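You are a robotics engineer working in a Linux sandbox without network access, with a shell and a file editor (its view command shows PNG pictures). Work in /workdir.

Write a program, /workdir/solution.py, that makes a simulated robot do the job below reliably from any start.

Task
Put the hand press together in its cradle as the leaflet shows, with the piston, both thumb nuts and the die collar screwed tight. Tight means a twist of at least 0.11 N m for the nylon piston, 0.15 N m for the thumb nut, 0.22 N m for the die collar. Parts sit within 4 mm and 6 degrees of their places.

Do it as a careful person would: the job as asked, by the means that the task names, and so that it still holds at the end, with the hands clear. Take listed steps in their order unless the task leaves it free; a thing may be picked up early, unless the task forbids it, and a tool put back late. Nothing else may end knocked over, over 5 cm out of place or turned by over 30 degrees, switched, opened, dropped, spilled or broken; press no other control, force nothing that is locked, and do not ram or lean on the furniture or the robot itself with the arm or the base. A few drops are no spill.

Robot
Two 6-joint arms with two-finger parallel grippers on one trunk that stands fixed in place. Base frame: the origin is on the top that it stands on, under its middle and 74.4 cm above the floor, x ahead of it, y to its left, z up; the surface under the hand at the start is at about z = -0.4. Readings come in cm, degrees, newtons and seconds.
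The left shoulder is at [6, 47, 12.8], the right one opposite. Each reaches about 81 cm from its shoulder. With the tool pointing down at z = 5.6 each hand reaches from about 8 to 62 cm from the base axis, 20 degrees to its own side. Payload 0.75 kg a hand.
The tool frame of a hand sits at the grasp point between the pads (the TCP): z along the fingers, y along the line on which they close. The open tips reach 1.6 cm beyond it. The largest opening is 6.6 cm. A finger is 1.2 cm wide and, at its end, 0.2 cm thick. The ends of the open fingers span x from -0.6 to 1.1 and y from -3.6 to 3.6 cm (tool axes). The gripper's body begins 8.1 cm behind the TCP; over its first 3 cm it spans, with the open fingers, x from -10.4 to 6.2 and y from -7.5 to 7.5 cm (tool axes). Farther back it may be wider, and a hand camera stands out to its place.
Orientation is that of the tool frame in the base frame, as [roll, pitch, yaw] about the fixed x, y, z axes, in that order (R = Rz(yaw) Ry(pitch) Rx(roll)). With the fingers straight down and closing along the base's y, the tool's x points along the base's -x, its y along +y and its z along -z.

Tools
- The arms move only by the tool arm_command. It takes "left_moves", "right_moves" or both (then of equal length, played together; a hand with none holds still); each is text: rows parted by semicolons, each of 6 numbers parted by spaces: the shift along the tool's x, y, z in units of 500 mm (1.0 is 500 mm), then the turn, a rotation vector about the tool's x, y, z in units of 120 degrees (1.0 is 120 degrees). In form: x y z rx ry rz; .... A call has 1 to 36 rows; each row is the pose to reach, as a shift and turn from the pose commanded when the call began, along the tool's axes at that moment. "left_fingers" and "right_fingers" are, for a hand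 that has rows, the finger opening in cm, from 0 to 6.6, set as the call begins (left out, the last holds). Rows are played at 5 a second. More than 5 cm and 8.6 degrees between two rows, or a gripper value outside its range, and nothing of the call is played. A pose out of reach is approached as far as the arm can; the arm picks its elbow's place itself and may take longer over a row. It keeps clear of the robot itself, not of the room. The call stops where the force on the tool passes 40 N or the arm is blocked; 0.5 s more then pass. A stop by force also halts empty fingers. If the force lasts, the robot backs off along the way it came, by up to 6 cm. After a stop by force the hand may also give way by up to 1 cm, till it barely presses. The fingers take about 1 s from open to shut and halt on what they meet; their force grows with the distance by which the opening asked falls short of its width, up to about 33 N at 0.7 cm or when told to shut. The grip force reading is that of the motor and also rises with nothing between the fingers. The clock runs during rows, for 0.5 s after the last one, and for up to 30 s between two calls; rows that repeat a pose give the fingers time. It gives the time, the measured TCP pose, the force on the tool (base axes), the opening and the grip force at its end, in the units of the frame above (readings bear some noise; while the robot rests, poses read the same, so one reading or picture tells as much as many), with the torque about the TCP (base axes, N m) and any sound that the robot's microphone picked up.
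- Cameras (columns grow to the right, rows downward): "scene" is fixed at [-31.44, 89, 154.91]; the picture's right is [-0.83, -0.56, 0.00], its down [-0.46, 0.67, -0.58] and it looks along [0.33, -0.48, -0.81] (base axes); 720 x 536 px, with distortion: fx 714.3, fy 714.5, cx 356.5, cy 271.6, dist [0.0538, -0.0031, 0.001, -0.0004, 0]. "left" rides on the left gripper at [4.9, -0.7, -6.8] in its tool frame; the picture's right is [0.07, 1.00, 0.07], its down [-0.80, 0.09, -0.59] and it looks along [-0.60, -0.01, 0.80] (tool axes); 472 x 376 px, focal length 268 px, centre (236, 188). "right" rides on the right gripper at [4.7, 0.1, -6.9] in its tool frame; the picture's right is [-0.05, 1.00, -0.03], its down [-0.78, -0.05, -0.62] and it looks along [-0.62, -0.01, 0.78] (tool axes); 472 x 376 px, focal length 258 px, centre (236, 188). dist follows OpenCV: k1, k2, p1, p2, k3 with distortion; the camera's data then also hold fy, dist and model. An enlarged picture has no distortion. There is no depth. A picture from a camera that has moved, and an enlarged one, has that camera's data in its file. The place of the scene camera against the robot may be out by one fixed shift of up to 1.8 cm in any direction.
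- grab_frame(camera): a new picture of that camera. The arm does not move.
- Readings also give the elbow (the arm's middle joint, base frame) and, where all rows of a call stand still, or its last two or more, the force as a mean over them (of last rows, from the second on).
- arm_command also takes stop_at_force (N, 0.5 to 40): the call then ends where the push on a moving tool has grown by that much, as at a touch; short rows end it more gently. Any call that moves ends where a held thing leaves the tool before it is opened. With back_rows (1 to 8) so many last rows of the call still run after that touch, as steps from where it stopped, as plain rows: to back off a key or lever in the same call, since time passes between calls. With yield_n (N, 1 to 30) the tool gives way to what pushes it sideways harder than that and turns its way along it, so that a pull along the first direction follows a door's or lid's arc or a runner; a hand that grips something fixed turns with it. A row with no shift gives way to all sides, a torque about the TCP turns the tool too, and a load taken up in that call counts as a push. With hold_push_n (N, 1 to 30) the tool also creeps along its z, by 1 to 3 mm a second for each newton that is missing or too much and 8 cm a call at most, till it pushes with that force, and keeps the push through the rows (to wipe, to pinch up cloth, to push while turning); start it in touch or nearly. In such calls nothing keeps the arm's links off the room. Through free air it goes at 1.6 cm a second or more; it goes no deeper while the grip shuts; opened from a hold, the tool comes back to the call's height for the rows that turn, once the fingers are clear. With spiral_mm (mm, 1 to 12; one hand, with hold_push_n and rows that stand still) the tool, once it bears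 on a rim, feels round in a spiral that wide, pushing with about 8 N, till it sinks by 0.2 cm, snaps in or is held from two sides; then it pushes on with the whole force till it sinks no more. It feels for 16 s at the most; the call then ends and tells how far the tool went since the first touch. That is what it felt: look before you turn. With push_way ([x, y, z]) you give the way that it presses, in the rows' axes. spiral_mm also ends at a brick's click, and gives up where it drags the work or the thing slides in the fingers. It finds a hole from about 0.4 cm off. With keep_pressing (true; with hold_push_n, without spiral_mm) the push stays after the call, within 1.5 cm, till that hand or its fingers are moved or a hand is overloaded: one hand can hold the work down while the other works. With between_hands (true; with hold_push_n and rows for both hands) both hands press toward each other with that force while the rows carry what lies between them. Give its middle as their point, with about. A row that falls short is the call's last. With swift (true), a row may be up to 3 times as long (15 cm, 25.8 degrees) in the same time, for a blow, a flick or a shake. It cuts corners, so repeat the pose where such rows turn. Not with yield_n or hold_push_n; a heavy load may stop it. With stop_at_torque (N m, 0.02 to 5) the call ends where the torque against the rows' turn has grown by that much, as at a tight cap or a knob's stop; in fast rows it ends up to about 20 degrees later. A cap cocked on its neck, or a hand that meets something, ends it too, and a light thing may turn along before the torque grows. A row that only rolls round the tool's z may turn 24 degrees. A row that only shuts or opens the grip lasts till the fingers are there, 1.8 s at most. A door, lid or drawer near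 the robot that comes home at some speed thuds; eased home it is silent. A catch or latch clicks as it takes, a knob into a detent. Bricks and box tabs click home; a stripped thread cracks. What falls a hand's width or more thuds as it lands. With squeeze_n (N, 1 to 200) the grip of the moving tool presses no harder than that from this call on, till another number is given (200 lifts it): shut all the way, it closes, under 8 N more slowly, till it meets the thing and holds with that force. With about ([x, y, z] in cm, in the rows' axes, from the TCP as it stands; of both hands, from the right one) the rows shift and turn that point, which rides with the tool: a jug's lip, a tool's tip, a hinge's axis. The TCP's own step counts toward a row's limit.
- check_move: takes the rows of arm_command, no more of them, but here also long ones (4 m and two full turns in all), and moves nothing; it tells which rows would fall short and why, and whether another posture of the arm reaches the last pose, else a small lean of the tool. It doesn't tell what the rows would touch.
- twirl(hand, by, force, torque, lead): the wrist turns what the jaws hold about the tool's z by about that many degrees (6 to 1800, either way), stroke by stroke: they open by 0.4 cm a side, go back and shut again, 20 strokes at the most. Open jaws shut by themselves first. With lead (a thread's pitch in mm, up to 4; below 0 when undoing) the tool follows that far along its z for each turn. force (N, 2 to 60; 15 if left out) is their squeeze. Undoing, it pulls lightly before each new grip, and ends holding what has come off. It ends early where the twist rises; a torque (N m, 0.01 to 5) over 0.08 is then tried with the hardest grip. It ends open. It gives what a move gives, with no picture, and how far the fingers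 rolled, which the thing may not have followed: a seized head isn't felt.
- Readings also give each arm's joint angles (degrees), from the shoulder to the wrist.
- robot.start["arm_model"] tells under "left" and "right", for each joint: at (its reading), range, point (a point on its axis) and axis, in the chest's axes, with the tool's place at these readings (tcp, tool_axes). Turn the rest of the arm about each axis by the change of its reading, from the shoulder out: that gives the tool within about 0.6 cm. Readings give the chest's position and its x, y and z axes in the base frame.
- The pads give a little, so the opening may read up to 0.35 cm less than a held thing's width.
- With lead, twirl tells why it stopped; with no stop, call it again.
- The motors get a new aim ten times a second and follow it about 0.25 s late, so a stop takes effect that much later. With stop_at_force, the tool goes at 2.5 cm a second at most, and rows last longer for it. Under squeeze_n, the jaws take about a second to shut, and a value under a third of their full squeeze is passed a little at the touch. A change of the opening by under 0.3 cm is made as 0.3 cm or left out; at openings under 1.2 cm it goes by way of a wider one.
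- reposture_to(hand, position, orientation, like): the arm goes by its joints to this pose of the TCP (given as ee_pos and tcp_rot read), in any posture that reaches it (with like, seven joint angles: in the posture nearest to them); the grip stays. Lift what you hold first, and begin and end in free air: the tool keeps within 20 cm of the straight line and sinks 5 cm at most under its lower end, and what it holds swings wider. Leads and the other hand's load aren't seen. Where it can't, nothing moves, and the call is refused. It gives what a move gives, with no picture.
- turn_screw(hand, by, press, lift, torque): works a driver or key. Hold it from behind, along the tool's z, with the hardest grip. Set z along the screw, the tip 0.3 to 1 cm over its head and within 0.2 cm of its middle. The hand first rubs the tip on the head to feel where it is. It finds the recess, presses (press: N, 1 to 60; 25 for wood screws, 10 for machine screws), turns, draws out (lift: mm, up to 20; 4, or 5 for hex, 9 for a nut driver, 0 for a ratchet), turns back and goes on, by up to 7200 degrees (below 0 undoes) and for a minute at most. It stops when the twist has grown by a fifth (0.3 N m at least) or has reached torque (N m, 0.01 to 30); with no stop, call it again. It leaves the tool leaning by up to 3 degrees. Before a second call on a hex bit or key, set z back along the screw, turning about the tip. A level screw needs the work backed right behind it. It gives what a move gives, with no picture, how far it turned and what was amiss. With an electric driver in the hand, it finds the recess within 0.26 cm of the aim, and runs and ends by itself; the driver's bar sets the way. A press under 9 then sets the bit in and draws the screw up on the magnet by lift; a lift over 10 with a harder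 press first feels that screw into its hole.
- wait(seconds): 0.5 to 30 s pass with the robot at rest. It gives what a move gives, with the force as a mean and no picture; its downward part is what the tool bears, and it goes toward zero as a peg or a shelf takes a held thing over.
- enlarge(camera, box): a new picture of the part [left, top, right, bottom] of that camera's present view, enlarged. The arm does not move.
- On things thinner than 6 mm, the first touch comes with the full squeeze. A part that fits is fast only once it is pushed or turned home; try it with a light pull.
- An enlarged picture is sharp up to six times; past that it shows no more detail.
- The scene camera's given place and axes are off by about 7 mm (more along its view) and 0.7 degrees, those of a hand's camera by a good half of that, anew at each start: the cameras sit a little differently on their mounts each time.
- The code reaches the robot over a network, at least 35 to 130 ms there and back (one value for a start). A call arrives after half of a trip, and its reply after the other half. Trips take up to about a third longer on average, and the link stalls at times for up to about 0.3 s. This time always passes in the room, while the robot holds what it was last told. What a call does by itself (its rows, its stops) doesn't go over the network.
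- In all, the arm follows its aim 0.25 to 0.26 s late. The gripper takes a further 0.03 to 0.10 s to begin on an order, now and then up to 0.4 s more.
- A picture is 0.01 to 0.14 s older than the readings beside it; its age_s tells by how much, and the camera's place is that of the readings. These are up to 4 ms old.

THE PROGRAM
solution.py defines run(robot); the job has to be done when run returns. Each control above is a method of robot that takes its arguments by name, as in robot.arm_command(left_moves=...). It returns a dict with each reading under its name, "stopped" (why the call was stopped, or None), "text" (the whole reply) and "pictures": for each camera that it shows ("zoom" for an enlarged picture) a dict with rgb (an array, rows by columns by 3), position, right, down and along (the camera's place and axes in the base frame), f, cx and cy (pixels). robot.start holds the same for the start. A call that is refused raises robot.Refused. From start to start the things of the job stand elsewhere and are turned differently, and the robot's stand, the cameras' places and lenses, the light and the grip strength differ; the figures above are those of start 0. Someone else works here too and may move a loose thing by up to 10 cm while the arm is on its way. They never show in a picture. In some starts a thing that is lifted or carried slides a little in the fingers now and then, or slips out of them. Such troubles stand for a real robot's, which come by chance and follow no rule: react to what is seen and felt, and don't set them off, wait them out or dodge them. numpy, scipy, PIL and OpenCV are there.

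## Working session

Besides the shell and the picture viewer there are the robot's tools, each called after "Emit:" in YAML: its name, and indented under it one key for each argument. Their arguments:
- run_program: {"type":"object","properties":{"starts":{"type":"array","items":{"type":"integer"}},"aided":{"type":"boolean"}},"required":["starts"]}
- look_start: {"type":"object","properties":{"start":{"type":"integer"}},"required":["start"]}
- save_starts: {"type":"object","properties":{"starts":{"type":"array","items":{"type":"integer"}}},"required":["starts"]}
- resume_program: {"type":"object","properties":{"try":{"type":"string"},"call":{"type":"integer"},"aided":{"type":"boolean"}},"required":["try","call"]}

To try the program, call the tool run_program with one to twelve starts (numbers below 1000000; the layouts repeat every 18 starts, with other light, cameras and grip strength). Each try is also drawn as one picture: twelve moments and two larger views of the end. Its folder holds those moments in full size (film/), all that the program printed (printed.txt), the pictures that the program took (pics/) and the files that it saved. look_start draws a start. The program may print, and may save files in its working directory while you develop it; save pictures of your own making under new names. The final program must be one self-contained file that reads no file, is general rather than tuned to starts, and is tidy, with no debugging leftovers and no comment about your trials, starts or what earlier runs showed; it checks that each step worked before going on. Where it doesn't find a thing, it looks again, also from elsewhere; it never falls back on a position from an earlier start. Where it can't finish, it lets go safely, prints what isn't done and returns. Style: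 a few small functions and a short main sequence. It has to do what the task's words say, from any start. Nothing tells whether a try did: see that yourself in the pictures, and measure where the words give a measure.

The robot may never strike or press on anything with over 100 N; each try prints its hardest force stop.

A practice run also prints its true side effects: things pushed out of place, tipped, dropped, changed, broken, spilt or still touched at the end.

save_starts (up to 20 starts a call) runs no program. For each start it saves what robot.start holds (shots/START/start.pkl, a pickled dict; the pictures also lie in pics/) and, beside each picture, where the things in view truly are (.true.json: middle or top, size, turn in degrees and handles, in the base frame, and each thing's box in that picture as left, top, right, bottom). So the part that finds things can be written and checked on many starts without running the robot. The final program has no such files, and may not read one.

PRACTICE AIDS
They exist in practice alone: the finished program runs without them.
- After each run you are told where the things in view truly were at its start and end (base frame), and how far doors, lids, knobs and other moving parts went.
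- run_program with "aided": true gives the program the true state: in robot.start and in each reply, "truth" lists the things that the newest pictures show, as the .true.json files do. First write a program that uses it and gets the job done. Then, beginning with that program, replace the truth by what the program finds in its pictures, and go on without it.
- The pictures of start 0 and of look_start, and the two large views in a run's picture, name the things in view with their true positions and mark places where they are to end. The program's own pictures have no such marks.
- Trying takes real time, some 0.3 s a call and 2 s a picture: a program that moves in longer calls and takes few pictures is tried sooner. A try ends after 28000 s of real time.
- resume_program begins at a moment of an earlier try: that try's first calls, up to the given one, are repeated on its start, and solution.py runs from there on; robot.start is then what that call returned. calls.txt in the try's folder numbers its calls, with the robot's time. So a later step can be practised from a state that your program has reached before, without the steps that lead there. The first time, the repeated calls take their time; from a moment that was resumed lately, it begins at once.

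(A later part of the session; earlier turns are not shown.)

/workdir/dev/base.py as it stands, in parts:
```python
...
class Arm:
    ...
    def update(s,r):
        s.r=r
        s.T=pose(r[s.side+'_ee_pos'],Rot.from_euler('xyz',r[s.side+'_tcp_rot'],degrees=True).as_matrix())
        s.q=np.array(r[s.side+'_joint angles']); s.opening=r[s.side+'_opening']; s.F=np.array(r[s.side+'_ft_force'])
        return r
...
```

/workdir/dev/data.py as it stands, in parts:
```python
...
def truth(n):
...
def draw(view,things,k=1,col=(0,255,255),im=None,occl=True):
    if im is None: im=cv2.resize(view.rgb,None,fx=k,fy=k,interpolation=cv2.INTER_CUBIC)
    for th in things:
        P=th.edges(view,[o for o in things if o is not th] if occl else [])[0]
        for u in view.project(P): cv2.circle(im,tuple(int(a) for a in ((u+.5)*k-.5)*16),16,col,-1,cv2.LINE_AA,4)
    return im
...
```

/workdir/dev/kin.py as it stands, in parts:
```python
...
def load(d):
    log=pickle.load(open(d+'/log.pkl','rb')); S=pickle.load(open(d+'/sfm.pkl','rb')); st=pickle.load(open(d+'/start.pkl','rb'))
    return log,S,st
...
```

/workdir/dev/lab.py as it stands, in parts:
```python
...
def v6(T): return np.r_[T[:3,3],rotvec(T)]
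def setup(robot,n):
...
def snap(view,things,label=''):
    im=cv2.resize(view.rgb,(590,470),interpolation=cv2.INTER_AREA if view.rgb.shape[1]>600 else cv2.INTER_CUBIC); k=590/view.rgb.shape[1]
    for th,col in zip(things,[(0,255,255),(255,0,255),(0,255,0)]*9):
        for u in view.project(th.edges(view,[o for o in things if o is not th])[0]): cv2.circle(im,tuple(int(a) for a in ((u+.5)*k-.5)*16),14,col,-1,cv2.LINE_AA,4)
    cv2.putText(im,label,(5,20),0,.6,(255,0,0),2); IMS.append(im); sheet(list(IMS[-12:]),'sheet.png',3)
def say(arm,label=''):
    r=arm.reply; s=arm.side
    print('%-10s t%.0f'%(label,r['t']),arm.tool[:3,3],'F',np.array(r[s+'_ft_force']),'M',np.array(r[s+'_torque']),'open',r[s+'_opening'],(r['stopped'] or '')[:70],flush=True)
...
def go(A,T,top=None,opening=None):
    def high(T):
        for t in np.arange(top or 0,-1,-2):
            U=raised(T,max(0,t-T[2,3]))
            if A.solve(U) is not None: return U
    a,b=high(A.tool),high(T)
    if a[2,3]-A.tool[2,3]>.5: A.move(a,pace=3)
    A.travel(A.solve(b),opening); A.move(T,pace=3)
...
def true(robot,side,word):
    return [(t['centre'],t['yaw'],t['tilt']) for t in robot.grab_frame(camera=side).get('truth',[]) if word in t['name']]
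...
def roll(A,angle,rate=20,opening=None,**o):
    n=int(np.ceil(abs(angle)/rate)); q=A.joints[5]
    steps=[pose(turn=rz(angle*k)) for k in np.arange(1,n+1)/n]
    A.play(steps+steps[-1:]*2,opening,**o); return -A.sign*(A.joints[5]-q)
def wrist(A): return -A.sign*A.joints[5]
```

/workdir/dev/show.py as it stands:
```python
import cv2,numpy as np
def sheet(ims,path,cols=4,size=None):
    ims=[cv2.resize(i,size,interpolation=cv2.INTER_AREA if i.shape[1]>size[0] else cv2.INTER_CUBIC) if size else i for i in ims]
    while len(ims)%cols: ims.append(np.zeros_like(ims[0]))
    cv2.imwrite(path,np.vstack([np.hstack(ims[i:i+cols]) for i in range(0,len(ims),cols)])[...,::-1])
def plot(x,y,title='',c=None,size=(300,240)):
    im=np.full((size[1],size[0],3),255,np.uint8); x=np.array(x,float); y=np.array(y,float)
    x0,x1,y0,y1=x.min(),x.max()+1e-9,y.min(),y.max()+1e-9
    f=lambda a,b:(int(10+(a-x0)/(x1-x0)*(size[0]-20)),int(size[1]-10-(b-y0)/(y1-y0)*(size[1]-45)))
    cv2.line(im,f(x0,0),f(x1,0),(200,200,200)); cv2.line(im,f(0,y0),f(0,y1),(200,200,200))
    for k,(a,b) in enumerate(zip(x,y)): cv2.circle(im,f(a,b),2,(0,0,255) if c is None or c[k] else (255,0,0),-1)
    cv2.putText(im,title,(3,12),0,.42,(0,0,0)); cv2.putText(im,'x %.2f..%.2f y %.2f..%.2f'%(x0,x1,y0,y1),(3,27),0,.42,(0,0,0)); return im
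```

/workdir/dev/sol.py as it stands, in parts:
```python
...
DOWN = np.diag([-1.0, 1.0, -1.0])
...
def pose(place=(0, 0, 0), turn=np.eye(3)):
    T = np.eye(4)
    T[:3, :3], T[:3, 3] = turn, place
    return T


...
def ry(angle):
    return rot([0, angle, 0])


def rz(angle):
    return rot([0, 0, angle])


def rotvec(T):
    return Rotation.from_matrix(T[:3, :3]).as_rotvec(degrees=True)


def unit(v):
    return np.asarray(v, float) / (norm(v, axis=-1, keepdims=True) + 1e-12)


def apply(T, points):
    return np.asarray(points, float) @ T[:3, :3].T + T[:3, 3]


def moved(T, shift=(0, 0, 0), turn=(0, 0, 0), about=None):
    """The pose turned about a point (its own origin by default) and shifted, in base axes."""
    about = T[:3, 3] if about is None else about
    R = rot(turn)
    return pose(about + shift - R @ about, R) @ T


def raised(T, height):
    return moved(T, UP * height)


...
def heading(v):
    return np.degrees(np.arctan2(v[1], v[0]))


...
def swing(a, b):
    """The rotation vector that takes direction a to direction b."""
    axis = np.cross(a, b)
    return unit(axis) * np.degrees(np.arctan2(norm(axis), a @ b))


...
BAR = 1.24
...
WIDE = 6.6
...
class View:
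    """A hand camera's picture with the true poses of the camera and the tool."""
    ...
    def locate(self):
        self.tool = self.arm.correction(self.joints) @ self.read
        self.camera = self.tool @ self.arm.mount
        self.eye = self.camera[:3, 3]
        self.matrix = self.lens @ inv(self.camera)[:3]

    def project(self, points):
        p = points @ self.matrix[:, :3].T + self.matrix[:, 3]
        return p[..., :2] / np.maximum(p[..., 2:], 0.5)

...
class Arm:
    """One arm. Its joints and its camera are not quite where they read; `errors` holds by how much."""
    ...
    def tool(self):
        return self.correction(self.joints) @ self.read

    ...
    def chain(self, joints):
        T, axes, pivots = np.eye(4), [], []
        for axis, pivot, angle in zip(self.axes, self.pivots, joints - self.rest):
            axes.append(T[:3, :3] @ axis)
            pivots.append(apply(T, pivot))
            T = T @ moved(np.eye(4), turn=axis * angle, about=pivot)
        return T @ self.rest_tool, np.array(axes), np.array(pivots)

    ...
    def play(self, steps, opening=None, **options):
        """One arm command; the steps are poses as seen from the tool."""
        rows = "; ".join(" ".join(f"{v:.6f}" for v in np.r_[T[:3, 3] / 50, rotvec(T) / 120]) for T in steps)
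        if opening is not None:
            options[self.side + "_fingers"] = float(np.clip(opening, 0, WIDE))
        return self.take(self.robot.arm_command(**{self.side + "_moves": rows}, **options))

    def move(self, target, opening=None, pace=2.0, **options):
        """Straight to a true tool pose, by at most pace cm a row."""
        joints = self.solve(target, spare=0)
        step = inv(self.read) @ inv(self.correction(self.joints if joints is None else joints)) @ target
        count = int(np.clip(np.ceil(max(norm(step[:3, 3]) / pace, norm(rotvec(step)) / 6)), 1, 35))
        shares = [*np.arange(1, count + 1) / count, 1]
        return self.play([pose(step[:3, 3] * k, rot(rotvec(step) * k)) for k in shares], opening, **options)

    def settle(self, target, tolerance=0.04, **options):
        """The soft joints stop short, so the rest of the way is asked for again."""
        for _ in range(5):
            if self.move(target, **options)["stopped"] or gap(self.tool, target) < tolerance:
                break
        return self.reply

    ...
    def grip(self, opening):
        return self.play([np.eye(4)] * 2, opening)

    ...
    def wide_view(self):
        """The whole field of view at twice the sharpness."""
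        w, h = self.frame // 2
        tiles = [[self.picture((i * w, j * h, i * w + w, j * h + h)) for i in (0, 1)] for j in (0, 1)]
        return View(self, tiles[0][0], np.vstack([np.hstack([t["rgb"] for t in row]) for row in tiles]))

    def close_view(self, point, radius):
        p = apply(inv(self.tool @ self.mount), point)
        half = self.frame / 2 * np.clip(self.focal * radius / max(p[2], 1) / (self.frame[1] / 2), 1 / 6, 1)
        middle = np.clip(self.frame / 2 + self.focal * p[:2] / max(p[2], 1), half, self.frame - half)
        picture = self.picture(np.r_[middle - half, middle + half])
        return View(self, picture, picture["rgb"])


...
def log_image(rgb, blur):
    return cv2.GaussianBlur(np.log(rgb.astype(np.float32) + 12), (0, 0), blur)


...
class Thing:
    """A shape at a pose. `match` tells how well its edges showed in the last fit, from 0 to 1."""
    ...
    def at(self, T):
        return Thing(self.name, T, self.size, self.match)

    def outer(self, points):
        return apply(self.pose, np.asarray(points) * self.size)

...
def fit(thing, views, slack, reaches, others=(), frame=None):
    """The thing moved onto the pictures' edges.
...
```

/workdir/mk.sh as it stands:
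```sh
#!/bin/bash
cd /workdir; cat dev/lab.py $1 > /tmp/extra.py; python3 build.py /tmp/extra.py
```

View /workdir/runs/015_start108/sheet.png

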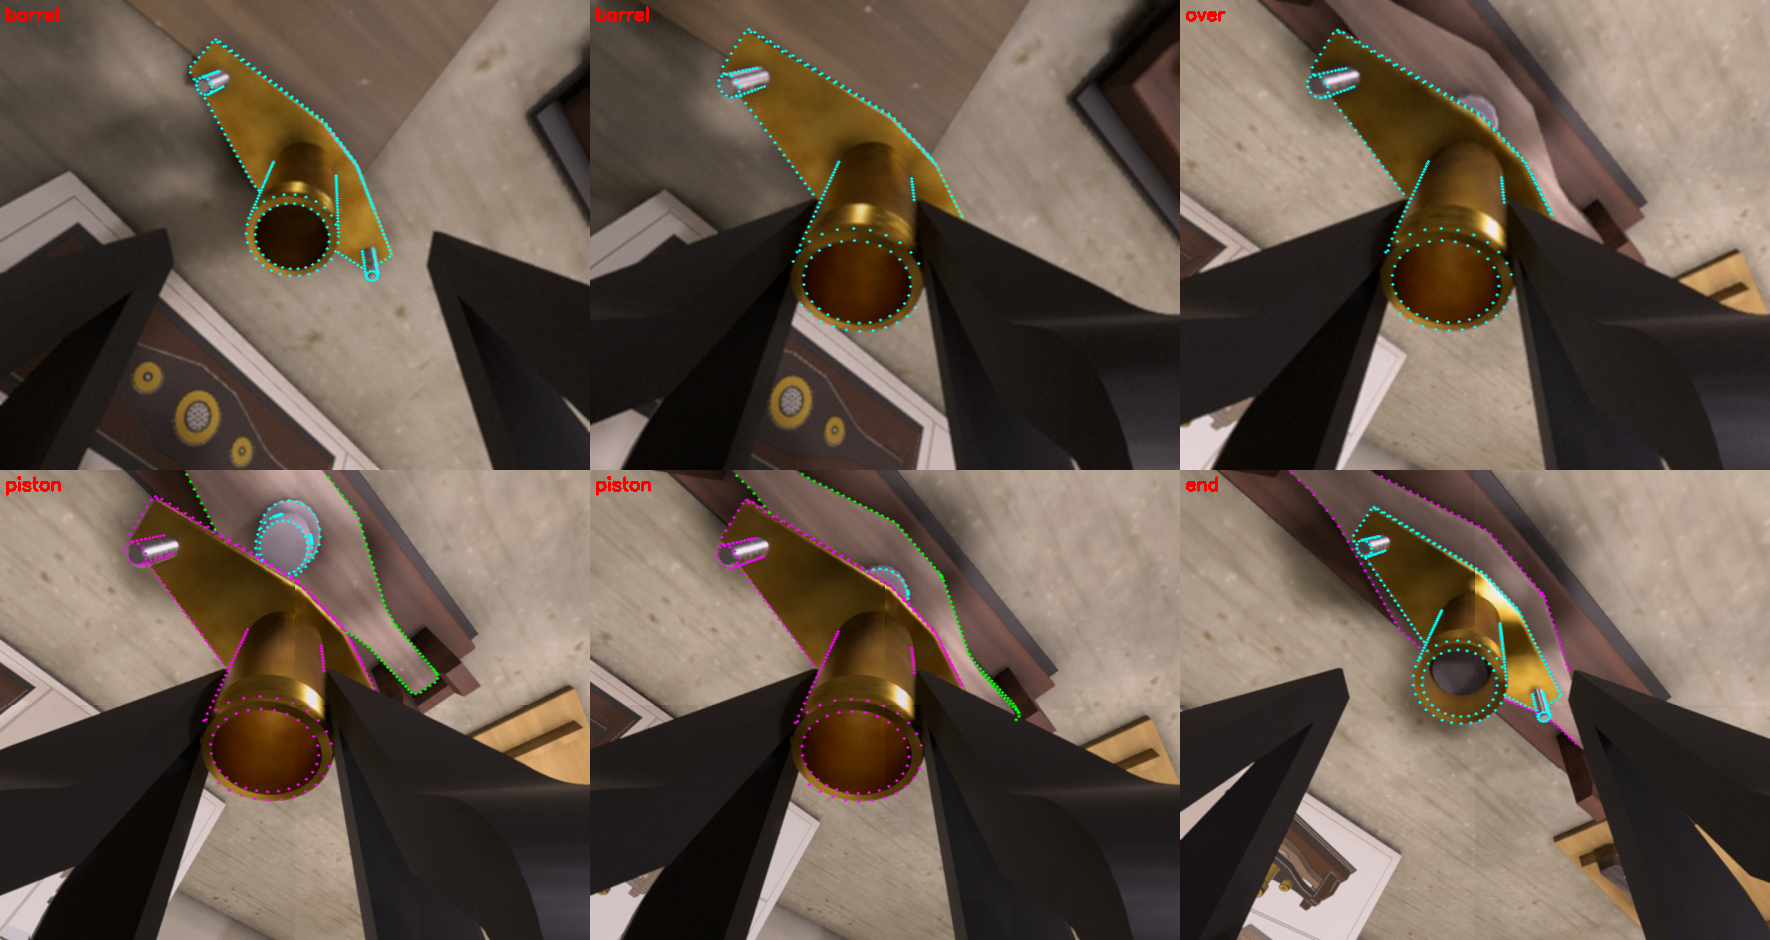

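Emit:
resume_program:
  try: "015_start108"
  call: 280
  aided: true

```text
start 108: the program ran to its end; ended at 409 s after 90 calls; force stops 0; side effects: none; picture: runs/016_start108/film.png
truly, at the start (base frame, cm): pale press bar middle [28.2, 40.1, 3.0], turned 90.0 degrees; brass barrel middle [44.0, -22.4, 3.2], turned -86.0 degrees; dark press bar middle [37.1, 38.8, 2.3], turned -90.0 degrees; steel die middle [24.0, -32.3, 1.1], turned -36.0 degrees; nylon piston middle [38.6, -38.0, 1.7], turned 60.0 degrees; thumb nut middle [32.4, -30.2, 1.1], turned 130.0 degrees; thumb nut middle [26.9, -25.8, 1.1], turned -135.0 degrees; die collar middle [29.5, -43.7, 1.2], turned -104.0 degrees; press cradle middle [28.6, -1.7, 4.1], turned -90.0 degrees; ribbed bar board middle [32.0, 39.4, 0.7], turned -97.0 degrees; brass parts board middle [34.2, -33.4, 0.7], turned -80.0 degrees; hand press leaflet middle [62.0, -9.2, 12.9], turned -95.0 degrees
truly, at the end (base frame, cm): pale press bar middle [28.6, -1.5, 5.0], turned 90.0 degrees; brass barrel middle [28.5, -1.5, 9.5], turned -89.0 degrees; dark press bar middle [28.5, -0.5, 12.3], turned -90.0 degrees; steel die middle [24.0, -32.3, 1.1], turned -36.0 degrees; nylon piston middle [28.6, -1.5, 8.3], turned -106.0 degrees; thumb nut middle [32.4, -30.2, 1.1], turned 130.0 degrees; thumb nut middle [26.9, -25.8, 1.1], turned -135.0 degrees; die collar middle [29.5, -43.7, 1.2], turned -104.0 degrees; ribbed bar board middle [32.0, 39.4, 0.7], turned -97.0 degrees; brass parts board middle [34.2, -33.4, 0.7], turned -80.0 degrees
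t       t355 [36.92 47.44  4.91] F [ 1.7  0.  -5.2] M [ 0.09 -0.15 -0.03] open 2.37 
lift       t357 [36.85 47.63 12.91] F [ 1.5  0.7 -4.7] M [ 0.12 -0.19 -0.04] open 2.37 
held [-0.04 -0.02 -0.04  0.22 -0.19  0.06] 0.8438245341442421
over       t365 [28.43  6.79 18.31] F [ 2.  -4.8  1.7] M [ 0.26 -0.02  0.02] open 2.37 
over       t370 [28.49  7.07 18.41] F [ 1.7 -3.  -3.4] M [ 0.21  0.12 -0.01] open 2.37 
held [ 0.05  0.04 -0.17  0.   -1.04 -0.05] 0.7554285443711208
cradle [ 0.02  0.02  0.03 -0.04 -0.01 -0.04] 0.8059210970536923
pale [0. 0. 0. 0. 0. 0.] 0.0
barrel [-0.  0. -0.  0.  0.  0.] 0.0
over       t376 [28.5   6.93 15.  ] F [ 3.9 -9.6  0. ] M [ 0.09 -0.06  0.  ] open 2.37 
held [-0.   -0.01 -0.07 -0.02 -0.42  0.1 ] 0.7779160662153416
cradle [ 0.01  0.01  0.01 -0.1  -0.03 -0.03] 0.7917526387987855
pale [0. 0. 0. 0. 0. 0.] 0.0
barrel [-0.  0. -0.  0.  0.  0.] 0.0
ready      t382 [28.67  6.98 13.98] F [ 4.3 -7.2 -0.1] M [0.07 0.06 0.  ] open 2.37 
[([28.6, -1.6, 13.8], -90.0, 0)] [([28.6, -1.6, 9.5], -90.0, 0)]
down 5.3   t384 [28.63  7.01 13.17] F [ 2.7 -6.4  2.6] M [ 0.14  0.03 -0.01] open 2.37 
     [ 0.02 -0.16  5.75 -0.3   0.26  0.14] [([28.6, -1.5, 13.1], -90.0, 1)]
down 4     t386 [28.56  6.95 12.07] F [ 2.8 -2.6  3.8] M [0.08 0.   0.06] open 2.37 
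     [-0.04 -0.14  4.73 -0.49  0.75  0.46] [([28.6, -1.5, 13.0], -90.0, 8)]
down 3     t388 [28.36  6.78 10.74] F [ 0.9 -2.8  5. ] M [0.07 0.03 0.05] open 2.37 
     [-0.21  0.16  3.43 -0.4   0.95 -0.18] [([28.3, -1.3, 13.1], -90.0, 17)]
down 2     t390 [28.47  6.67  9.78] F [ 2.7 -5.4  7.5] M [0.07 0.03 0.03] open 2.35 
     [-0.31  0.12  2.41 -0.21  0.56 -0.63] [([28.3, -1.0, 13.0], -91.0, 24)]
down 1     t392 [28.46  6.7   8.87] F [ 3.7 -8.4 10.7] M [-0.11  0.09  0.02] open 2.37 
     [-0.29  0.1   1.54 -0.21  0.85 -0.4 ] [([28.4, -0.6, 12.8], -91.0, 29)]
down 0.3   t393 [28.51  6.81  8.37] F [  3.9 -10.8  20.5] M [0.04 0.21 0.09] open 2.37 
     [-0.18 -0.09  1.01 -0.32  0.63  0.5 ] [([28.5, -0.4, 12.5], -90.0, 31)]
down -0.3  t395 [28.51  6.97  7.92] F [-1.1  0.2 23.1] M [-0.36  0.06  0.07] open 2.31 
     [-0.01 -0.09  0.53 -0.33  0.43  0.51] [([28.5, -0.4, 12.5], -90.0, 31)]
down -0.8  t397 [28.59  7.24  7.22] F [-1.   1.6  0.3] M [-0.33 -0.14 -0.02] open 2.25 stopped in row 5 (left hand): the force on the tool changed by as much
     [ 0.27 -0.17 -0.26 -0.15 -0.17  0.55] [([28.5, -0.5, 12.3], -90.0, 30)]
open       t399 [28.59  7.24  7.22] F [ 0.9 -2.   1.9] M [-0.17  0.03 -0.01] open 3.56
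```

View /workdir/runs/016_start108/sheet.png

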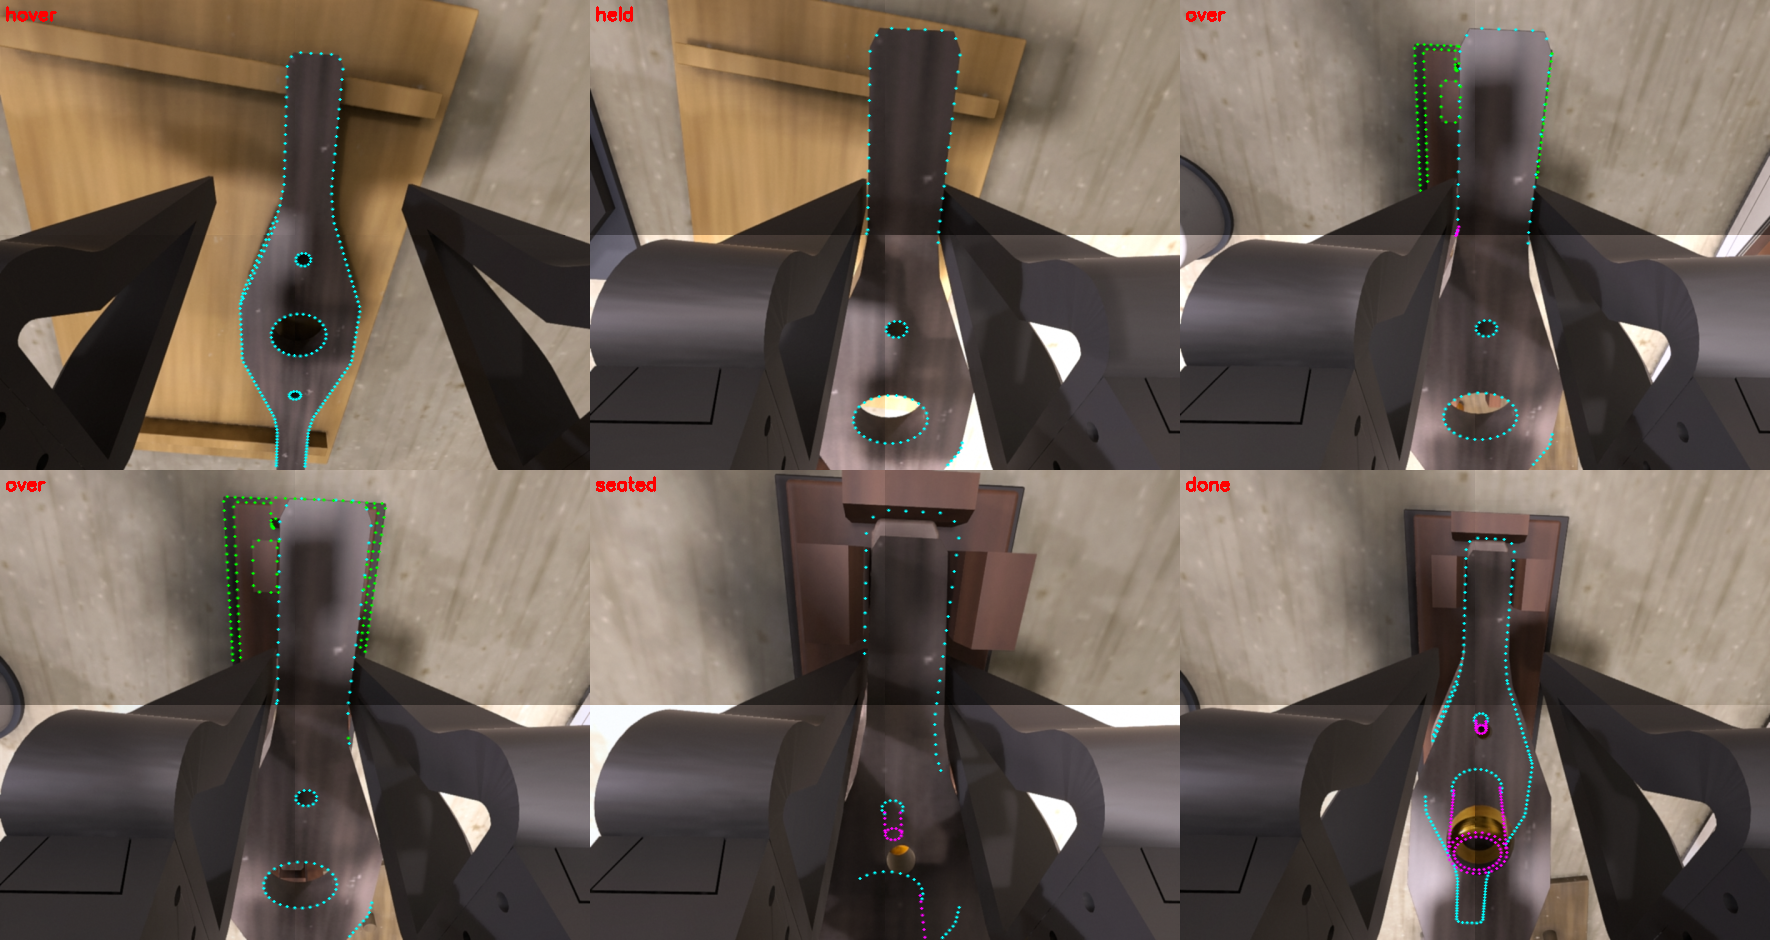

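```bash
cd /workdir; head -12 runs/016_start108/printed.txt; grep -n "" runs/016_start108/calls.txt | sed -n '325,345p'
```

```text
hover      t337 [37.5  47.4  15.01] F [1.4 0.6 2.4] M [-0.02  0.16  0.02] open 6.55 
bar [ 0.01  0.    0.07  0.41 -0.28 -0.  ] 0.7705312914330738
above      t347 [37.26 47.33  4.7 ] F [-0.2  0.1  2.3] M [0.05 0.07 0.01] open 4.14 
at         t352 [37.1  47.35  2.61] F [-3.1 -0.3  0.8] M [0.02 0.17 0.02] open 4.14 
shut       t354 [37.13 47.33  2.57] F [ 1.2 -0.6  1.5] M [0.03 0.22 0.04] open 2.37 
lift       t355 [36.92 47.44  4.91] F [ 1.7  0.  -5.2] M [ 0.09 -0.15 -0.03] open 2.37 
lift       t357 [36.85 47.63 12.91] F [ 1.5  0.7 -4.7] M [ 0.12 -0.19 -0.04] open 2.37 
held [-0.04 -0.02 -0.04  0.22 -0.19  0.06] 0.8438245341442421
over       t365 [28.43  6.79 18.31] F [ 2.  -4.8  1.7] M [ 0.26 -0.02  0.02] open 2.37 
over       t370 [28.49  7.07 18.41] F [ 1.7 -3.  -3.4] M [ 0.21  0.12 -0.01] open 2.37 
held [ 0.05  0.04 -0.17  0.   -1.04 -0.05] 0.7554285443711208
cradle [ 0.02  0.02  0.03 -0.04 -0.01 -0.04] 0.8059210970536923
325:325 370.5 s enlarge
326:326 371.9 s arm_command
327:327 372.9 s arm_command
328:328 374.0 s arm_command
329:329 375.0 s arm_command
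330:330 376.1 s arm_command
331:331 376.2 s enlarge
332:332 376.3 s enlarge
333:333 376.5 s enlarge
334:334 376.7 s enlarge
335:335 377.8 s arm_command
336:336 378.9 s arm_command
337:337 379.9 s arm_command
338:338 381.0 s arm_command
339:339 382.0 s arm_command
340:340 382.2 s grab_frame
341:341 382.3 s grab_frame
342:342 384.0 s arm_command
343:343 384.1 s grab_frame
344:344 386.0 s arm_command
345:345 386.1 s grab_frame
```

```bash
cd /workdir
cat >> dev/lab.py <<'EOF'
LOG=[]
def keep(v,label):
    LOG.append(dict(label=label,side=v.arm.side,**{k:getattr(v,k) for k in('joints','opening','rgb','read','lens')})); pickle.dump(LOG,open('views.pkl','wb')); return v
def nudge(A,point,goal,tol=.03,tries=6):
    """lean the wrist so that this point of the tool comes over goal"""
    for k in range(tries):
        T=A.tool; p=apply(T,point); e=np.r_[(goal-p)[:2],0]; print('   nudge',e[:2],'%.2f'%(p-goal)[2])
        if norm(e)<tol: break
        w=A.chain(A.joints+A.errors[:6])[2][4]
        S=inv(T)@moved(T,turn=swing(p-w,p+e-w),about=w); A.play([S]*2)
EOF
cat >> dev/data.py <<'EOF'
def load_views(run,n):
    st=pickle.load(open(f'/workdir/dev/cal/start{n}.pkl','rb')); x,z=pickle.load(open(f'/workdir/dev/cal/{n}.pkl','rb'))
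    arms={s:Arm(types.SimpleNamespace(start=st),s) for s in x}
    for s in x: arms[s].errors=x[s]
    out=[]
    for d in pickle.load(open(f'/workdir/runs/{run}_start{n}/views.pkl','rb')):
        v=View.__new__(View); v.__dict__.update(d); v.arm=arms[d['side']]; v.locate(); out.append(v)
    return arms,out,z,{a[0]:Thing(*a) for a in pickle.load(open(f'/workdir/dev/cal/things{n}.pkl','rb'))}
EOF
cat > exp/e7.py <<'EOF'
def run(robot):
    arms,z,things=setup(robot,108); L,R=arms['left'],arms['right']
    th={t.name:t for t in things}; cr=th['cradle']; s=cr.size
    c,b,_=pickle.load(open('/workdir/runs/012_start108/state.pkl','rb')); cr=cr.at(c); pale=th['pale bar'].at(b); pi=th['piston'].at(b@pose([0,0,BAR*s]))
    ba=th['barrel'].at(pi.pose@pose([0,0,1.32*s])); bar=th['dark bar']; print(R.chain(R.joints)[2])
    for A in (R,L):
        go(A,pose(ba.outer([0,0,10]),rz(-60*A.sign)@DOWN),22,WIDE)
        for h in (10,14):
            A.move(pose(ba.outer([0,0,h]),rz(heading(-A.tool[:3,0]))@DOWN))
            for w in (-135,-45,45,135)[::1 if h==10 else -1]:
                roll(A,w-wrist(A)); keep(A.close_view(ba.middle,6.5),'barrel')
                if h==10: keep(A.close_view(ba.outer([0,0,5.8]),2),'top')
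        go(A,pose([24,40*A.sign,26],DOWN),24,WIDE)
    if bar.pose[1,0]<0: bar=bar.at(bar.pose@pose(turn=rz(180)))
    G=pose([4.2*s,0,1.2],ry(-10)@np.diag([1,-1,-1.]))@pose([-.35,0,0])
    go(L,pose(bar.outer([0,0,9]),DOWN),20,WIDE); vs=[]
    for w in (-135,-45,45,135):
        roll(L,w-wrist(L)); vs.append(keep(L.close_view(bar.middle,7),'bar'))
    b2=fit(bar,vs,[.5,.5,.3,1,1,2,.001],[.5,.3,.2,.15]); print('bar',v6(inv(bar.pose)@b2.pose),b2.match); bar=b2; snap(vs[1],[bar],'hover')
    go(L,raised(bar.pose@G,4),8)
    L.settle(raised(bar.pose@G,2),.1); say(L,'above')
    L.settle(bar.pose@G,.06); say(L,'at'); snap(keep(L.wide_view(),'at'),[bar],'at')
    L.grip(0); say(L,'shut'); held=inv(L.tool)@bar.pose
    for k in range(4):
        v=keep(L.wide_view(),'held'); b2=fit(bar.at(L.tool@held),[v],[.1,.05,.1,.5,2,.5,.001],[.4,.2,.15,.1],frame=L.tool); snap(v,[b2],'held')
        print('held',v6(inv(held)@inv(L.tool)@b2.pose),b2.match,true(robot,'left','dark')); held=inv(L.tool)@b2.pose
        if k==0: L.move(raised(L.tool,8),pace=1); say(L,'lift')
        else: robot.wait(seconds=10)
    goal=ba.pose@pose([0,0,.33*s]); go(L,raised(goal@inv(held),11),20)
    pickle.dump((held,),open('state.pkl','wb'))
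    for k in range(3):
        L.move(raised(goal@inv(held),11+k))
        for h in (9.5,8.5,7.7): L.move(raised(goal@inv(held),h),pace=.5); print(v6(inv(goal)@L.tool@held))
        nudge(L,held[:3,3],goal[:3,3])
        L.play([inv(L.tool)@raised(L.tool,-d) for d in(.3,.6,.6)]); print(v6(inv(goal)@L.tool@held))
    snap(keep(L.wide_view(),'over'),[bar.at(L.tool@held),ba],'over')
EOF
./mk.sh exp/e7.py
```

```text
(no output)
```

Emit:
resume_program:
  try: "015_start108"
  call: 280
  aided: true

```text
start 108: the program ran to its end; ended at 506 s after 143 calls; force stops 0; side effects: hp dark bar is still touched; picture: runs/017_start108/film.png
truly, at the start (base frame, cm): pale press bar middle [28.2, 40.1, 3.0], turned 90.0 degrees; brass barrel middle [44.0, -22.4, 3.2], turned -86.0 degrees; dark press bar middle [37.1, 38.8, 2.3], turned -90.0 degrees; steel die middle [24.0, -32.3, 1.1], turned -36.0 degrees; nylon piston middle [38.6, -38.0, 1.7], turned 60.0 degrees; thumb nut middle [32.4, -30.2, 1.1], turned 130.0 degrees; thumb nut middle [26.9, -25.8, 1.1], turned -135.0 degrees; die collar middle [29.5, -43.7, 1.2], turned -104.0 degrees; press cradle middle [28.6, -1.7, 4.1], turned -90.0 degrees; ribbed bar board middle [32.0, 39.4, 0.7], turned -97.0 degrees; brass parts board middle [34.2, -33.4, 0.7], turned -80.0 degrees; hand press leaflet middle [62.0, -9.2, 12.9], turned -95.0 degrees
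truly, at the end (base frame, cm): pale press bar middle [28.6, -1.7, 5.0], turned 90.0 degrees; brass barrel middle [28.6, -1.6, 9.5], turned -90.0 degrees; dark press bar middle [28.5, -1.7, 14.2], turned -90.0 degrees; steel die middle [24.0, -32.3, 1.1], turned -36.0 degrees; thumb nut middle [32.4, -30.2, 1.1], turned 130.0 degrees; thumb nut middle [26.9, -25.8, 1.1], turned -135.0 degrees; die collar middle [29.5, -43.7, 1.2], turned -104.0 degrees; press cradle middle [28.6, -1.7, 4.1], turned -90.0 degrees; brass parts board middle [34.2, -33.4, 0.7], turned -80.0 degrees; hand press leaflet middle [62.0, -9.2, 12.9], turned -95.0 degrees; ribbed bar board middle [32.0, 39.4, 0.7], turned -97.0 degrees
[[  6.01 -47.     7.98]
 [  6.01 -47.    12.78]
 [ 15.21 -27.88  34.81]
 [ 23.88  -9.87  34.42]
 [ 28.23  -0.85  34.24]
 [ 28.43  -1.06  23.76]]
bar [ 0.02  0.02  0.08  0.49 -0.24 -0.02] 0.6509914036932436
above      t418 [37.12 42.49  4.87] F [-0.7  0.3 -1.6] M [0.   0.07 0.04] open 6.55 
at         t423 [37.13 42.6   2.76] F [ 0.5  0.7 -0.5] M [-0.02  0.04  0.05] open 6.55 
shut       t425 [37.12 42.61  2.76] F [-1.2  0.7  0.6] M [-0.14 -0.13  0.02] open 5.17 
held [ 0.03 -0.06 -0.01  0.17 -0.04  0.05] 0.8135830627106794 [([37.1, 38.8, 2.4], -90.0, 0)]
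lift       t428 [37.02 42.64 10.16] F [ 1.2 -0.9 -5.4] M [ 0.05 -0.17 -0.03] open 5.07 
held [-0.   -0.07 -0.19 -0.44 -2.1   0.88] 0.21042256327070308 [([37.0, 38.8, 9.2], -90.0, 10)]
held [ 0.02  0.02 -0.14 -0.58 -2.56 -0.27] 0.2511786025647149 [([37.0, 38.8, 9.2], -90.0, 11)]
held [ 0.04  0.06 -0.25  0.94 -6.19 -0.41] 0.8844128943614015 [([37.0, 38.8, 9.1], -90.0, 11)]
[ 0.12  0.07  9.47  0.16 -0.21 -0.19]
[-0.1   0.    8.65 -0.03  0.39 -0.24]
[ 0.09  0.03  7.58 -0.04 -0.02  0.19]
   nudge [ 0.05 -0.11] 7.58
   nudge [ 0.04 -0.11] 7.58
   nudge [ 0.01 -0.06] 7.59
   nudge [ 0.01 -0.06] 7.60
   nudge [-0.03  0.16] 7.66
   nudge [-0.05  0.1 ] 7.64
[ 0.04  0.    7.34 -0.03  0.28  0.3 ]
[-0.18 -0.04 10.22 -0.32  0.7  -0.29]
[-0.01 -0.02  8.78 -0.13  0.19  0.05]
[ 0.03 -0.01  7.86 -0.13  0.19 -0.02]
   nudge [ 0.01 -0.05] 7.86
   nudge [ 0.01 -0.05] 7.86
   nudge [ 0.01 -0.05] 7.86
   nudge [ 0.01 -0.05] 7.86
   nudge [ 0.01 -0.03] 7.73
   nudge [-0.07  0.14] 7.78
[ 0.01 -0.03  7.21 -0.13  0.19  0.  ]
[-0.2  -0.14  9.85 -0.04 -0.01 -0.01]
[-0.    0.02  7.63  0.35 -0.52 -0.04]
[-0.02 -0.05  7.35  0.15 -0.42 -0.03]
   nudge [-0.03  0.  ] 7.35
   nudge [-0.02 -0.02] 7.32
[-0.06 -0.08  7.02  0.06 -0.22 -0.01]
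```

```bash
cd /workdir; cat > dev/t_acc.py <<'EOF'
from data import *
arms,V,z,th=load_views('017',108); s=th['cradle'].size; print(s,z)
c,b,_=pickle.load(open('/workdir/runs/012_start108/state.pkl','rb'))
ba=th['barrel'].at(b@pose([0,0,(BAR+1.32)*s])); ims=[]
for side in ('right','left'):
    vs=[v for v in V if v.side==side and v.label=='barrel']
    p=fit(ba,vs,[.5,.5,.5,2,2,3,.02],[.5,.3,.2,.1,.07]); print(side,v6(p.pose),p.pose[:2,2]*57.3,p.size,p.match)
    for v in vs:
        q=fit(p,[v],[.5,.5,.001,.01,.01,3,.0001],[.2,.1,.07]); print('   ',q.pose[:3,3]-p.pose[:3,3],rotvec(q.pose@inv(p.pose)),'%.2f'%q.match, v.eye-p.pose[:3,3])
    for v in [v for v in V if v.side==side and v.label=='top'][:3]: ims.append(draw(v,[p],1.25))
    for v in vs[:3]: ims.append(draw(v,[p],1.25))
sheet(ims[:6],'/tmp/a.png',3)
EOF
cd dev; python3 t_acc.py
```

```text
0.998789457701142 -0.3883725528261312Traceback (most recent call last):
  File "/workdir/dev/t_acc.py", line 7, in <module>
    p=fit(ba,vs,[.5,.5,.5,2,2,3,.02],[.5,.3,.2,.1,.07]); print(side,v6(p.pose),p.pose[:2,2]*57.3,p.size,p.match)
                                                                    ^^
NameError: name 'v6' is not defined. Did you mean: 'vs'?
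```

View /tmp/a.png

```text
The path /tmp/a.png does not exist. Please provide a valid path.
```

```bash
cd /workdir/dev; echo "def v6(T): return np.r_[T[:3,3],rotvec(T)]" >> data.py; python3 t_acc.py
```

```text
0.998789457701142 -0.3883725528261312
right [28.55 -1.61  6.36 -0.25 -0.08 90.25] [-0.21  0.11] 0.9962359229734709 0.6040032104519838
    [-0.01  0.02 -0.  ] [-0.    0.   -0.18] 0.55 [ 4.7   0.88 16.63]
    [-0.   -0.02  0.  ] [-0.   -0.   -0.01] 0.65 [ 1.06 -4.84 16.67]
    [ 0.02 -0.02 -0.  ] [ 0.   -0.    0.22] 0.64 [-4.6  -1.17 16.59]
    [-0.03 -0.    0.  ] [ 0.    0.   -0.02] 0.58 [-1.02  4.45 16.53]
    [-0.01 -0.01  0.  ] [0.   0.   0.05] 0.67 [-1.16  4.3  21.56]
    [ 0.01  0.01 -0.  ] [-0.    0.    0.08] 0.63 [-4.74 -1.25 21.21]
    [-0.   -0.02  0.  ] [-0.    0.   -0.01] 0.69 [ 0.92 -4.93 21.21]
    [0.01 0.02 0.  ] [-0.    0.    0.14] 0.60 [ 4.56  0.81 21.22]
left [28.62 -1.69  6.38  0.07 -0.19 90.34] [-0.08 -0.17] 0.9922128071648867 0.5825865921840659
    [-0.05 -0.05  0.  ] [-0.   0.  -0.3] 0.55 [-1.1  -5.   17.96]
    [ 0.    0.02 -0.  ] [-0.  -0.   0.1] 0.61 [-5.25  1.23 17.99]
    [ 0.   -0.01  0.  ] [ 0.   -0.   -0.03] 0.57 [ 0.9   5.41 18.34]
    [ 0.01 -0.02 -0.  ] [-0.    0.   -0.12] 0.58 [ 5.09 -0.77 18.14]
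    [ 0.   -0.01  0.  ] [-0.    0.   -0.07] 0.59 [ 5.06 -0.71 23.09]
    [-0.03  0.01  0.  ] [ 0.   -0.   -0.05] 0.58 [ 1.    5.32 22.38]
    [ 0.01  0.   -0.  ] [-0.   -0.    0.03] 0.63 [-5.11  1.1  22.01]
    [-0.01 -0.04  0.  ] [ 0.    0.   -0.28] 0.58 [-1.   -5.   22.59]
```

View /tmp/a.png

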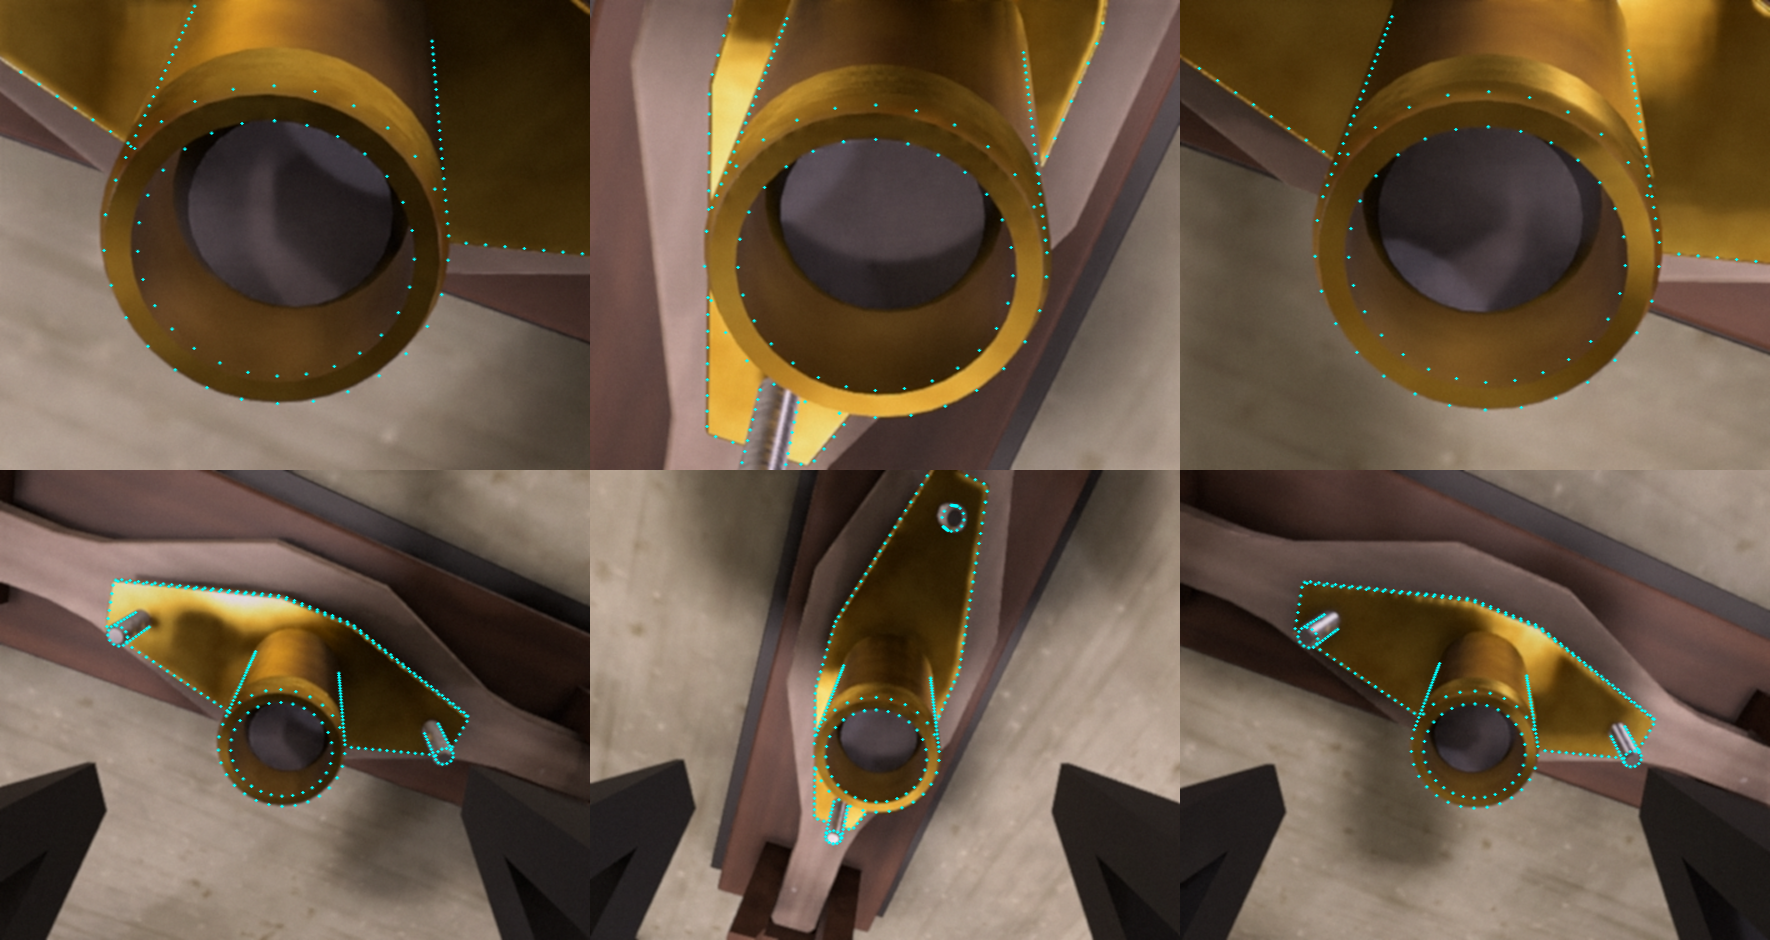

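```bash
cd /workdir; cat > dev/t_ring.py <<'EOF'
from data import *
from scipy.ndimage import maximum_filter
def ringmap(vs,T,s,rs,zs,x=0):
    a=np.linspace(0,2*np.pi,90,endpoint=False); S=np.zeros((len(zs),len(rs)))
    for v in vs:
        im=log_image(v.rgb,1.0); gx=cv2.Sobel(im,-1,1,0)/8; gy=cv2.Sobel(im,-1,0,1)/8
        for i,z in enumerate(zs):
            P=np.stack([x+rs[:,None]*np.cos(a),rs[:,None]*np.sin(a),z+0*rs[:,None]*a],-1)*s; u=v.project(apply(T,P)).astype(np.float32)
            t=unit(np.roll(u,-1,1)-np.roll(u,1,1)); g=cv2.remap(gx,u,None,1)*t[...,1:]-cv2.remap(gy,u,None,1)*t[...,:1]; g=norm(g,axis=-1)
            S[i]+=(g/(g+.05)).mean(1)/len(vs)
    pk=np.argwhere((S==maximum_filter(S,7))); pk=sorted(pk,key=lambda p:-S[tuple(p)])[:5]
    print([(round(rs[j],2),round(zs[i],2),round(S[i,j],2)) for i,j in pk]); return S
if __name__=='__main__':
    np.set_printoptions(legacy='1.25')
    arms,V,z,th=load_views('017',108); s=1.0
    print([t for t in truth(108) if t['kind']][:9].__repr__()[:0]); 
    for t in truth(108):
        if t['kind']: print(t['kind'],t['size'])
    c,b,_=pickle.load(open('/workdir/runs/012_start108/state.pkl','rb'))
    ba=th['barrel'].at(b@pose([0,0,(BAR+1.32)*s]))
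    for side in ('right','left'):
        vs=[v for v in V if v.side==side and v.label=='barrel']; top=[v for v in V if v.side==side and v.label=='top']
        p=fit(ba,vs,[.5,.5,.5,2,2,3,.0001],[.5,.3,.2,.1,.07]); print(p.pose[:3,3])
        ringmap(top,p.pose,s,np.arange(1.0,1.6,.01),np.arange(6,6.5,.02))
        ringmap(top,p.pose,s,np.arange(1.3,1.6,.01),np.arange(5,6,.02))
        ringmap(top,p.pose,s,np.arange(.7,1.15,.01),np.arange(4.8,5.6,.02))
        for x in (4.85,4.9,4.95,-4.85,-4.9,-4.95): print(x,end=''); ringmap(vs,p.pose,s,np.arange(.1,.4,.01),np.arange(2.2,3.2,.02),x)
    vs=[v for v in V if v.label=='bar']; p=fit(th['dark bar'],vs,[.5,.5,.5,2,2,3,.0001],[.5,.3,.2,.1,.07])
    ringmap(vs,p.pose,s,np.arange(1.3,1.8,.01),np.arange(.9,1.6,.02))
    for x in (4.85,4.9,4.95,-4.85,-4.9,-4.95): print(x,end=''); ringmap(vs,p.pose,s,np.arange(.2,.6,.01),np.arange(.9,1.6,.02),x)
EOF
cd dev; python3 t_ring.py
```

```text
pale bar [27.4, 6.4, 2.5]
barrel [11.9, 4.1, 6.2]
dark bar [27.4, 6.4, 1.2]
die [2.8, 2.8, 1.5]
piston [3.2, 3.2, 6.6]
nut [2.2, 2.2, 1.5]
nut [2.2, 2.2, 1.5]
collar [3.9, 3.9, 1.6]
cradle [31.2, 10.4, 9.1]
[28.56 -1.61  6.35]
[(1.16, 6.24, 0.71), (1.37, 6.26, 0.71), (1.46, 6.06, 0.61), (1.24, 6.48, 0.54), (1.3, 6.0, 0.45)]
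[(1.48, 5.98, 0.53), (1.52, 5.56, 0.49), (1.48, 5.4, 0.48), (1.46, 5.32, 0.48), (1.3, 5.96, 0.46)]
[(0.9, 5.42, 0.55), (1.0, 5.12, 0.52), (1.09, 4.84, 0.47), (0.7, 5.28, 0.17)]
4.85[(0.21, 2.8, 0.71), (0.16, 2.2, 0.58), (0.31, 2.54, 0.58), (0.27, 2.2, 0.56), (0.1, 2.3, 0.56)]
4.9[(0.19, 2.74, 0.76), (0.29, 2.5, 0.61), (0.3, 2.22, 0.6), (0.13, 2.22, 0.55)]
4.95[(0.17, 2.64, 0.72), (0.14, 2.2, 0.54)]
-4.85[(0.17, 2.88, 0.74), (0.34, 2.2, 0.72), (0.33, 2.52, 0.72)]
-4.9[(0.16, 2.72, 0.76), (0.19, 2.82, 0.76), (0.33, 2.2, 0.73), (0.34, 2.44, 0.73), (0.34, 2.34, 0.73)]
-4.95[(0.19, 2.74, 0.74), (0.35, 2.24, 0.69), (0.3, 2.2, 0.69), (0.1, 2.24, 0.6), (0.1, 3.08, 0.57)]
[28.62 -1.71  6.33]
[(1.37, 6.22, 0.67), (1.16, 6.22, 0.6), (1.24, 6.46, 0.52), (1.3, 6.0, 0.43), (1.58, 6.08, 0.26)]
[(1.46, 5.98, 0.52), (1.52, 5.52, 0.47), (1.3, 5.96, 0.47), (1.46, 5.28, 0.44), (1.39, 5.78, 0.42)]
[(0.92, 5.42, 0.56), (1.02, 5.06, 0.53), (1.13, 4.96, 0.43)]
4.85[(0.2, 2.84, 0.7), (0.24, 2.64, 0.66), (0.31, 2.4, 0.6), (0.25, 2.2, 0.58), (0.19, 2.2, 0.58)]
4.9[(0.18, 2.74, 0.74), (0.28, 2.58, 0.65), (0.19, 2.2, 0.56)]
4.95[(0.21, 2.62, 0.69), (0.1, 2.2, 0.51)]
-4.85[(0.18, 2.82, 0.75), (0.33, 2.3, 0.71), (0.3, 2.56, 0.71), (0.33, 2.4, 0.7), (0.14, 2.32, 0.62)]
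-4.9[(0.16, 2.74, 0.78), (0.34, 2.22, 0.73), (0.14, 2.22, 0.63)]
-4.95[(0.19, 2.7, 0.76), (0.33, 2.32, 0.7), (0.35, 2.22, 0.7), (0.1, 2.22, 0.61), (0.1, 3.08, 0.52)]
[(1.53, 1.24, 0.79), (1.3, 0.9, 0.43), (1.78, 1.42, 0.19), (1.79, 1.22, 0.19)]
4.85[(0.35, 1.34, 0.9)]
4.9[(0.35, 1.26, 0.91)]
4.95[(0.35, 1.2, 0.89)]
-4.85[(0.35, 1.34, 0.91)]
-4.9[(0.35, 1.26, 0.92), (0.24, 0.9, 0.73)]
-4.95[(0.35, 1.2, 0.91)]
```

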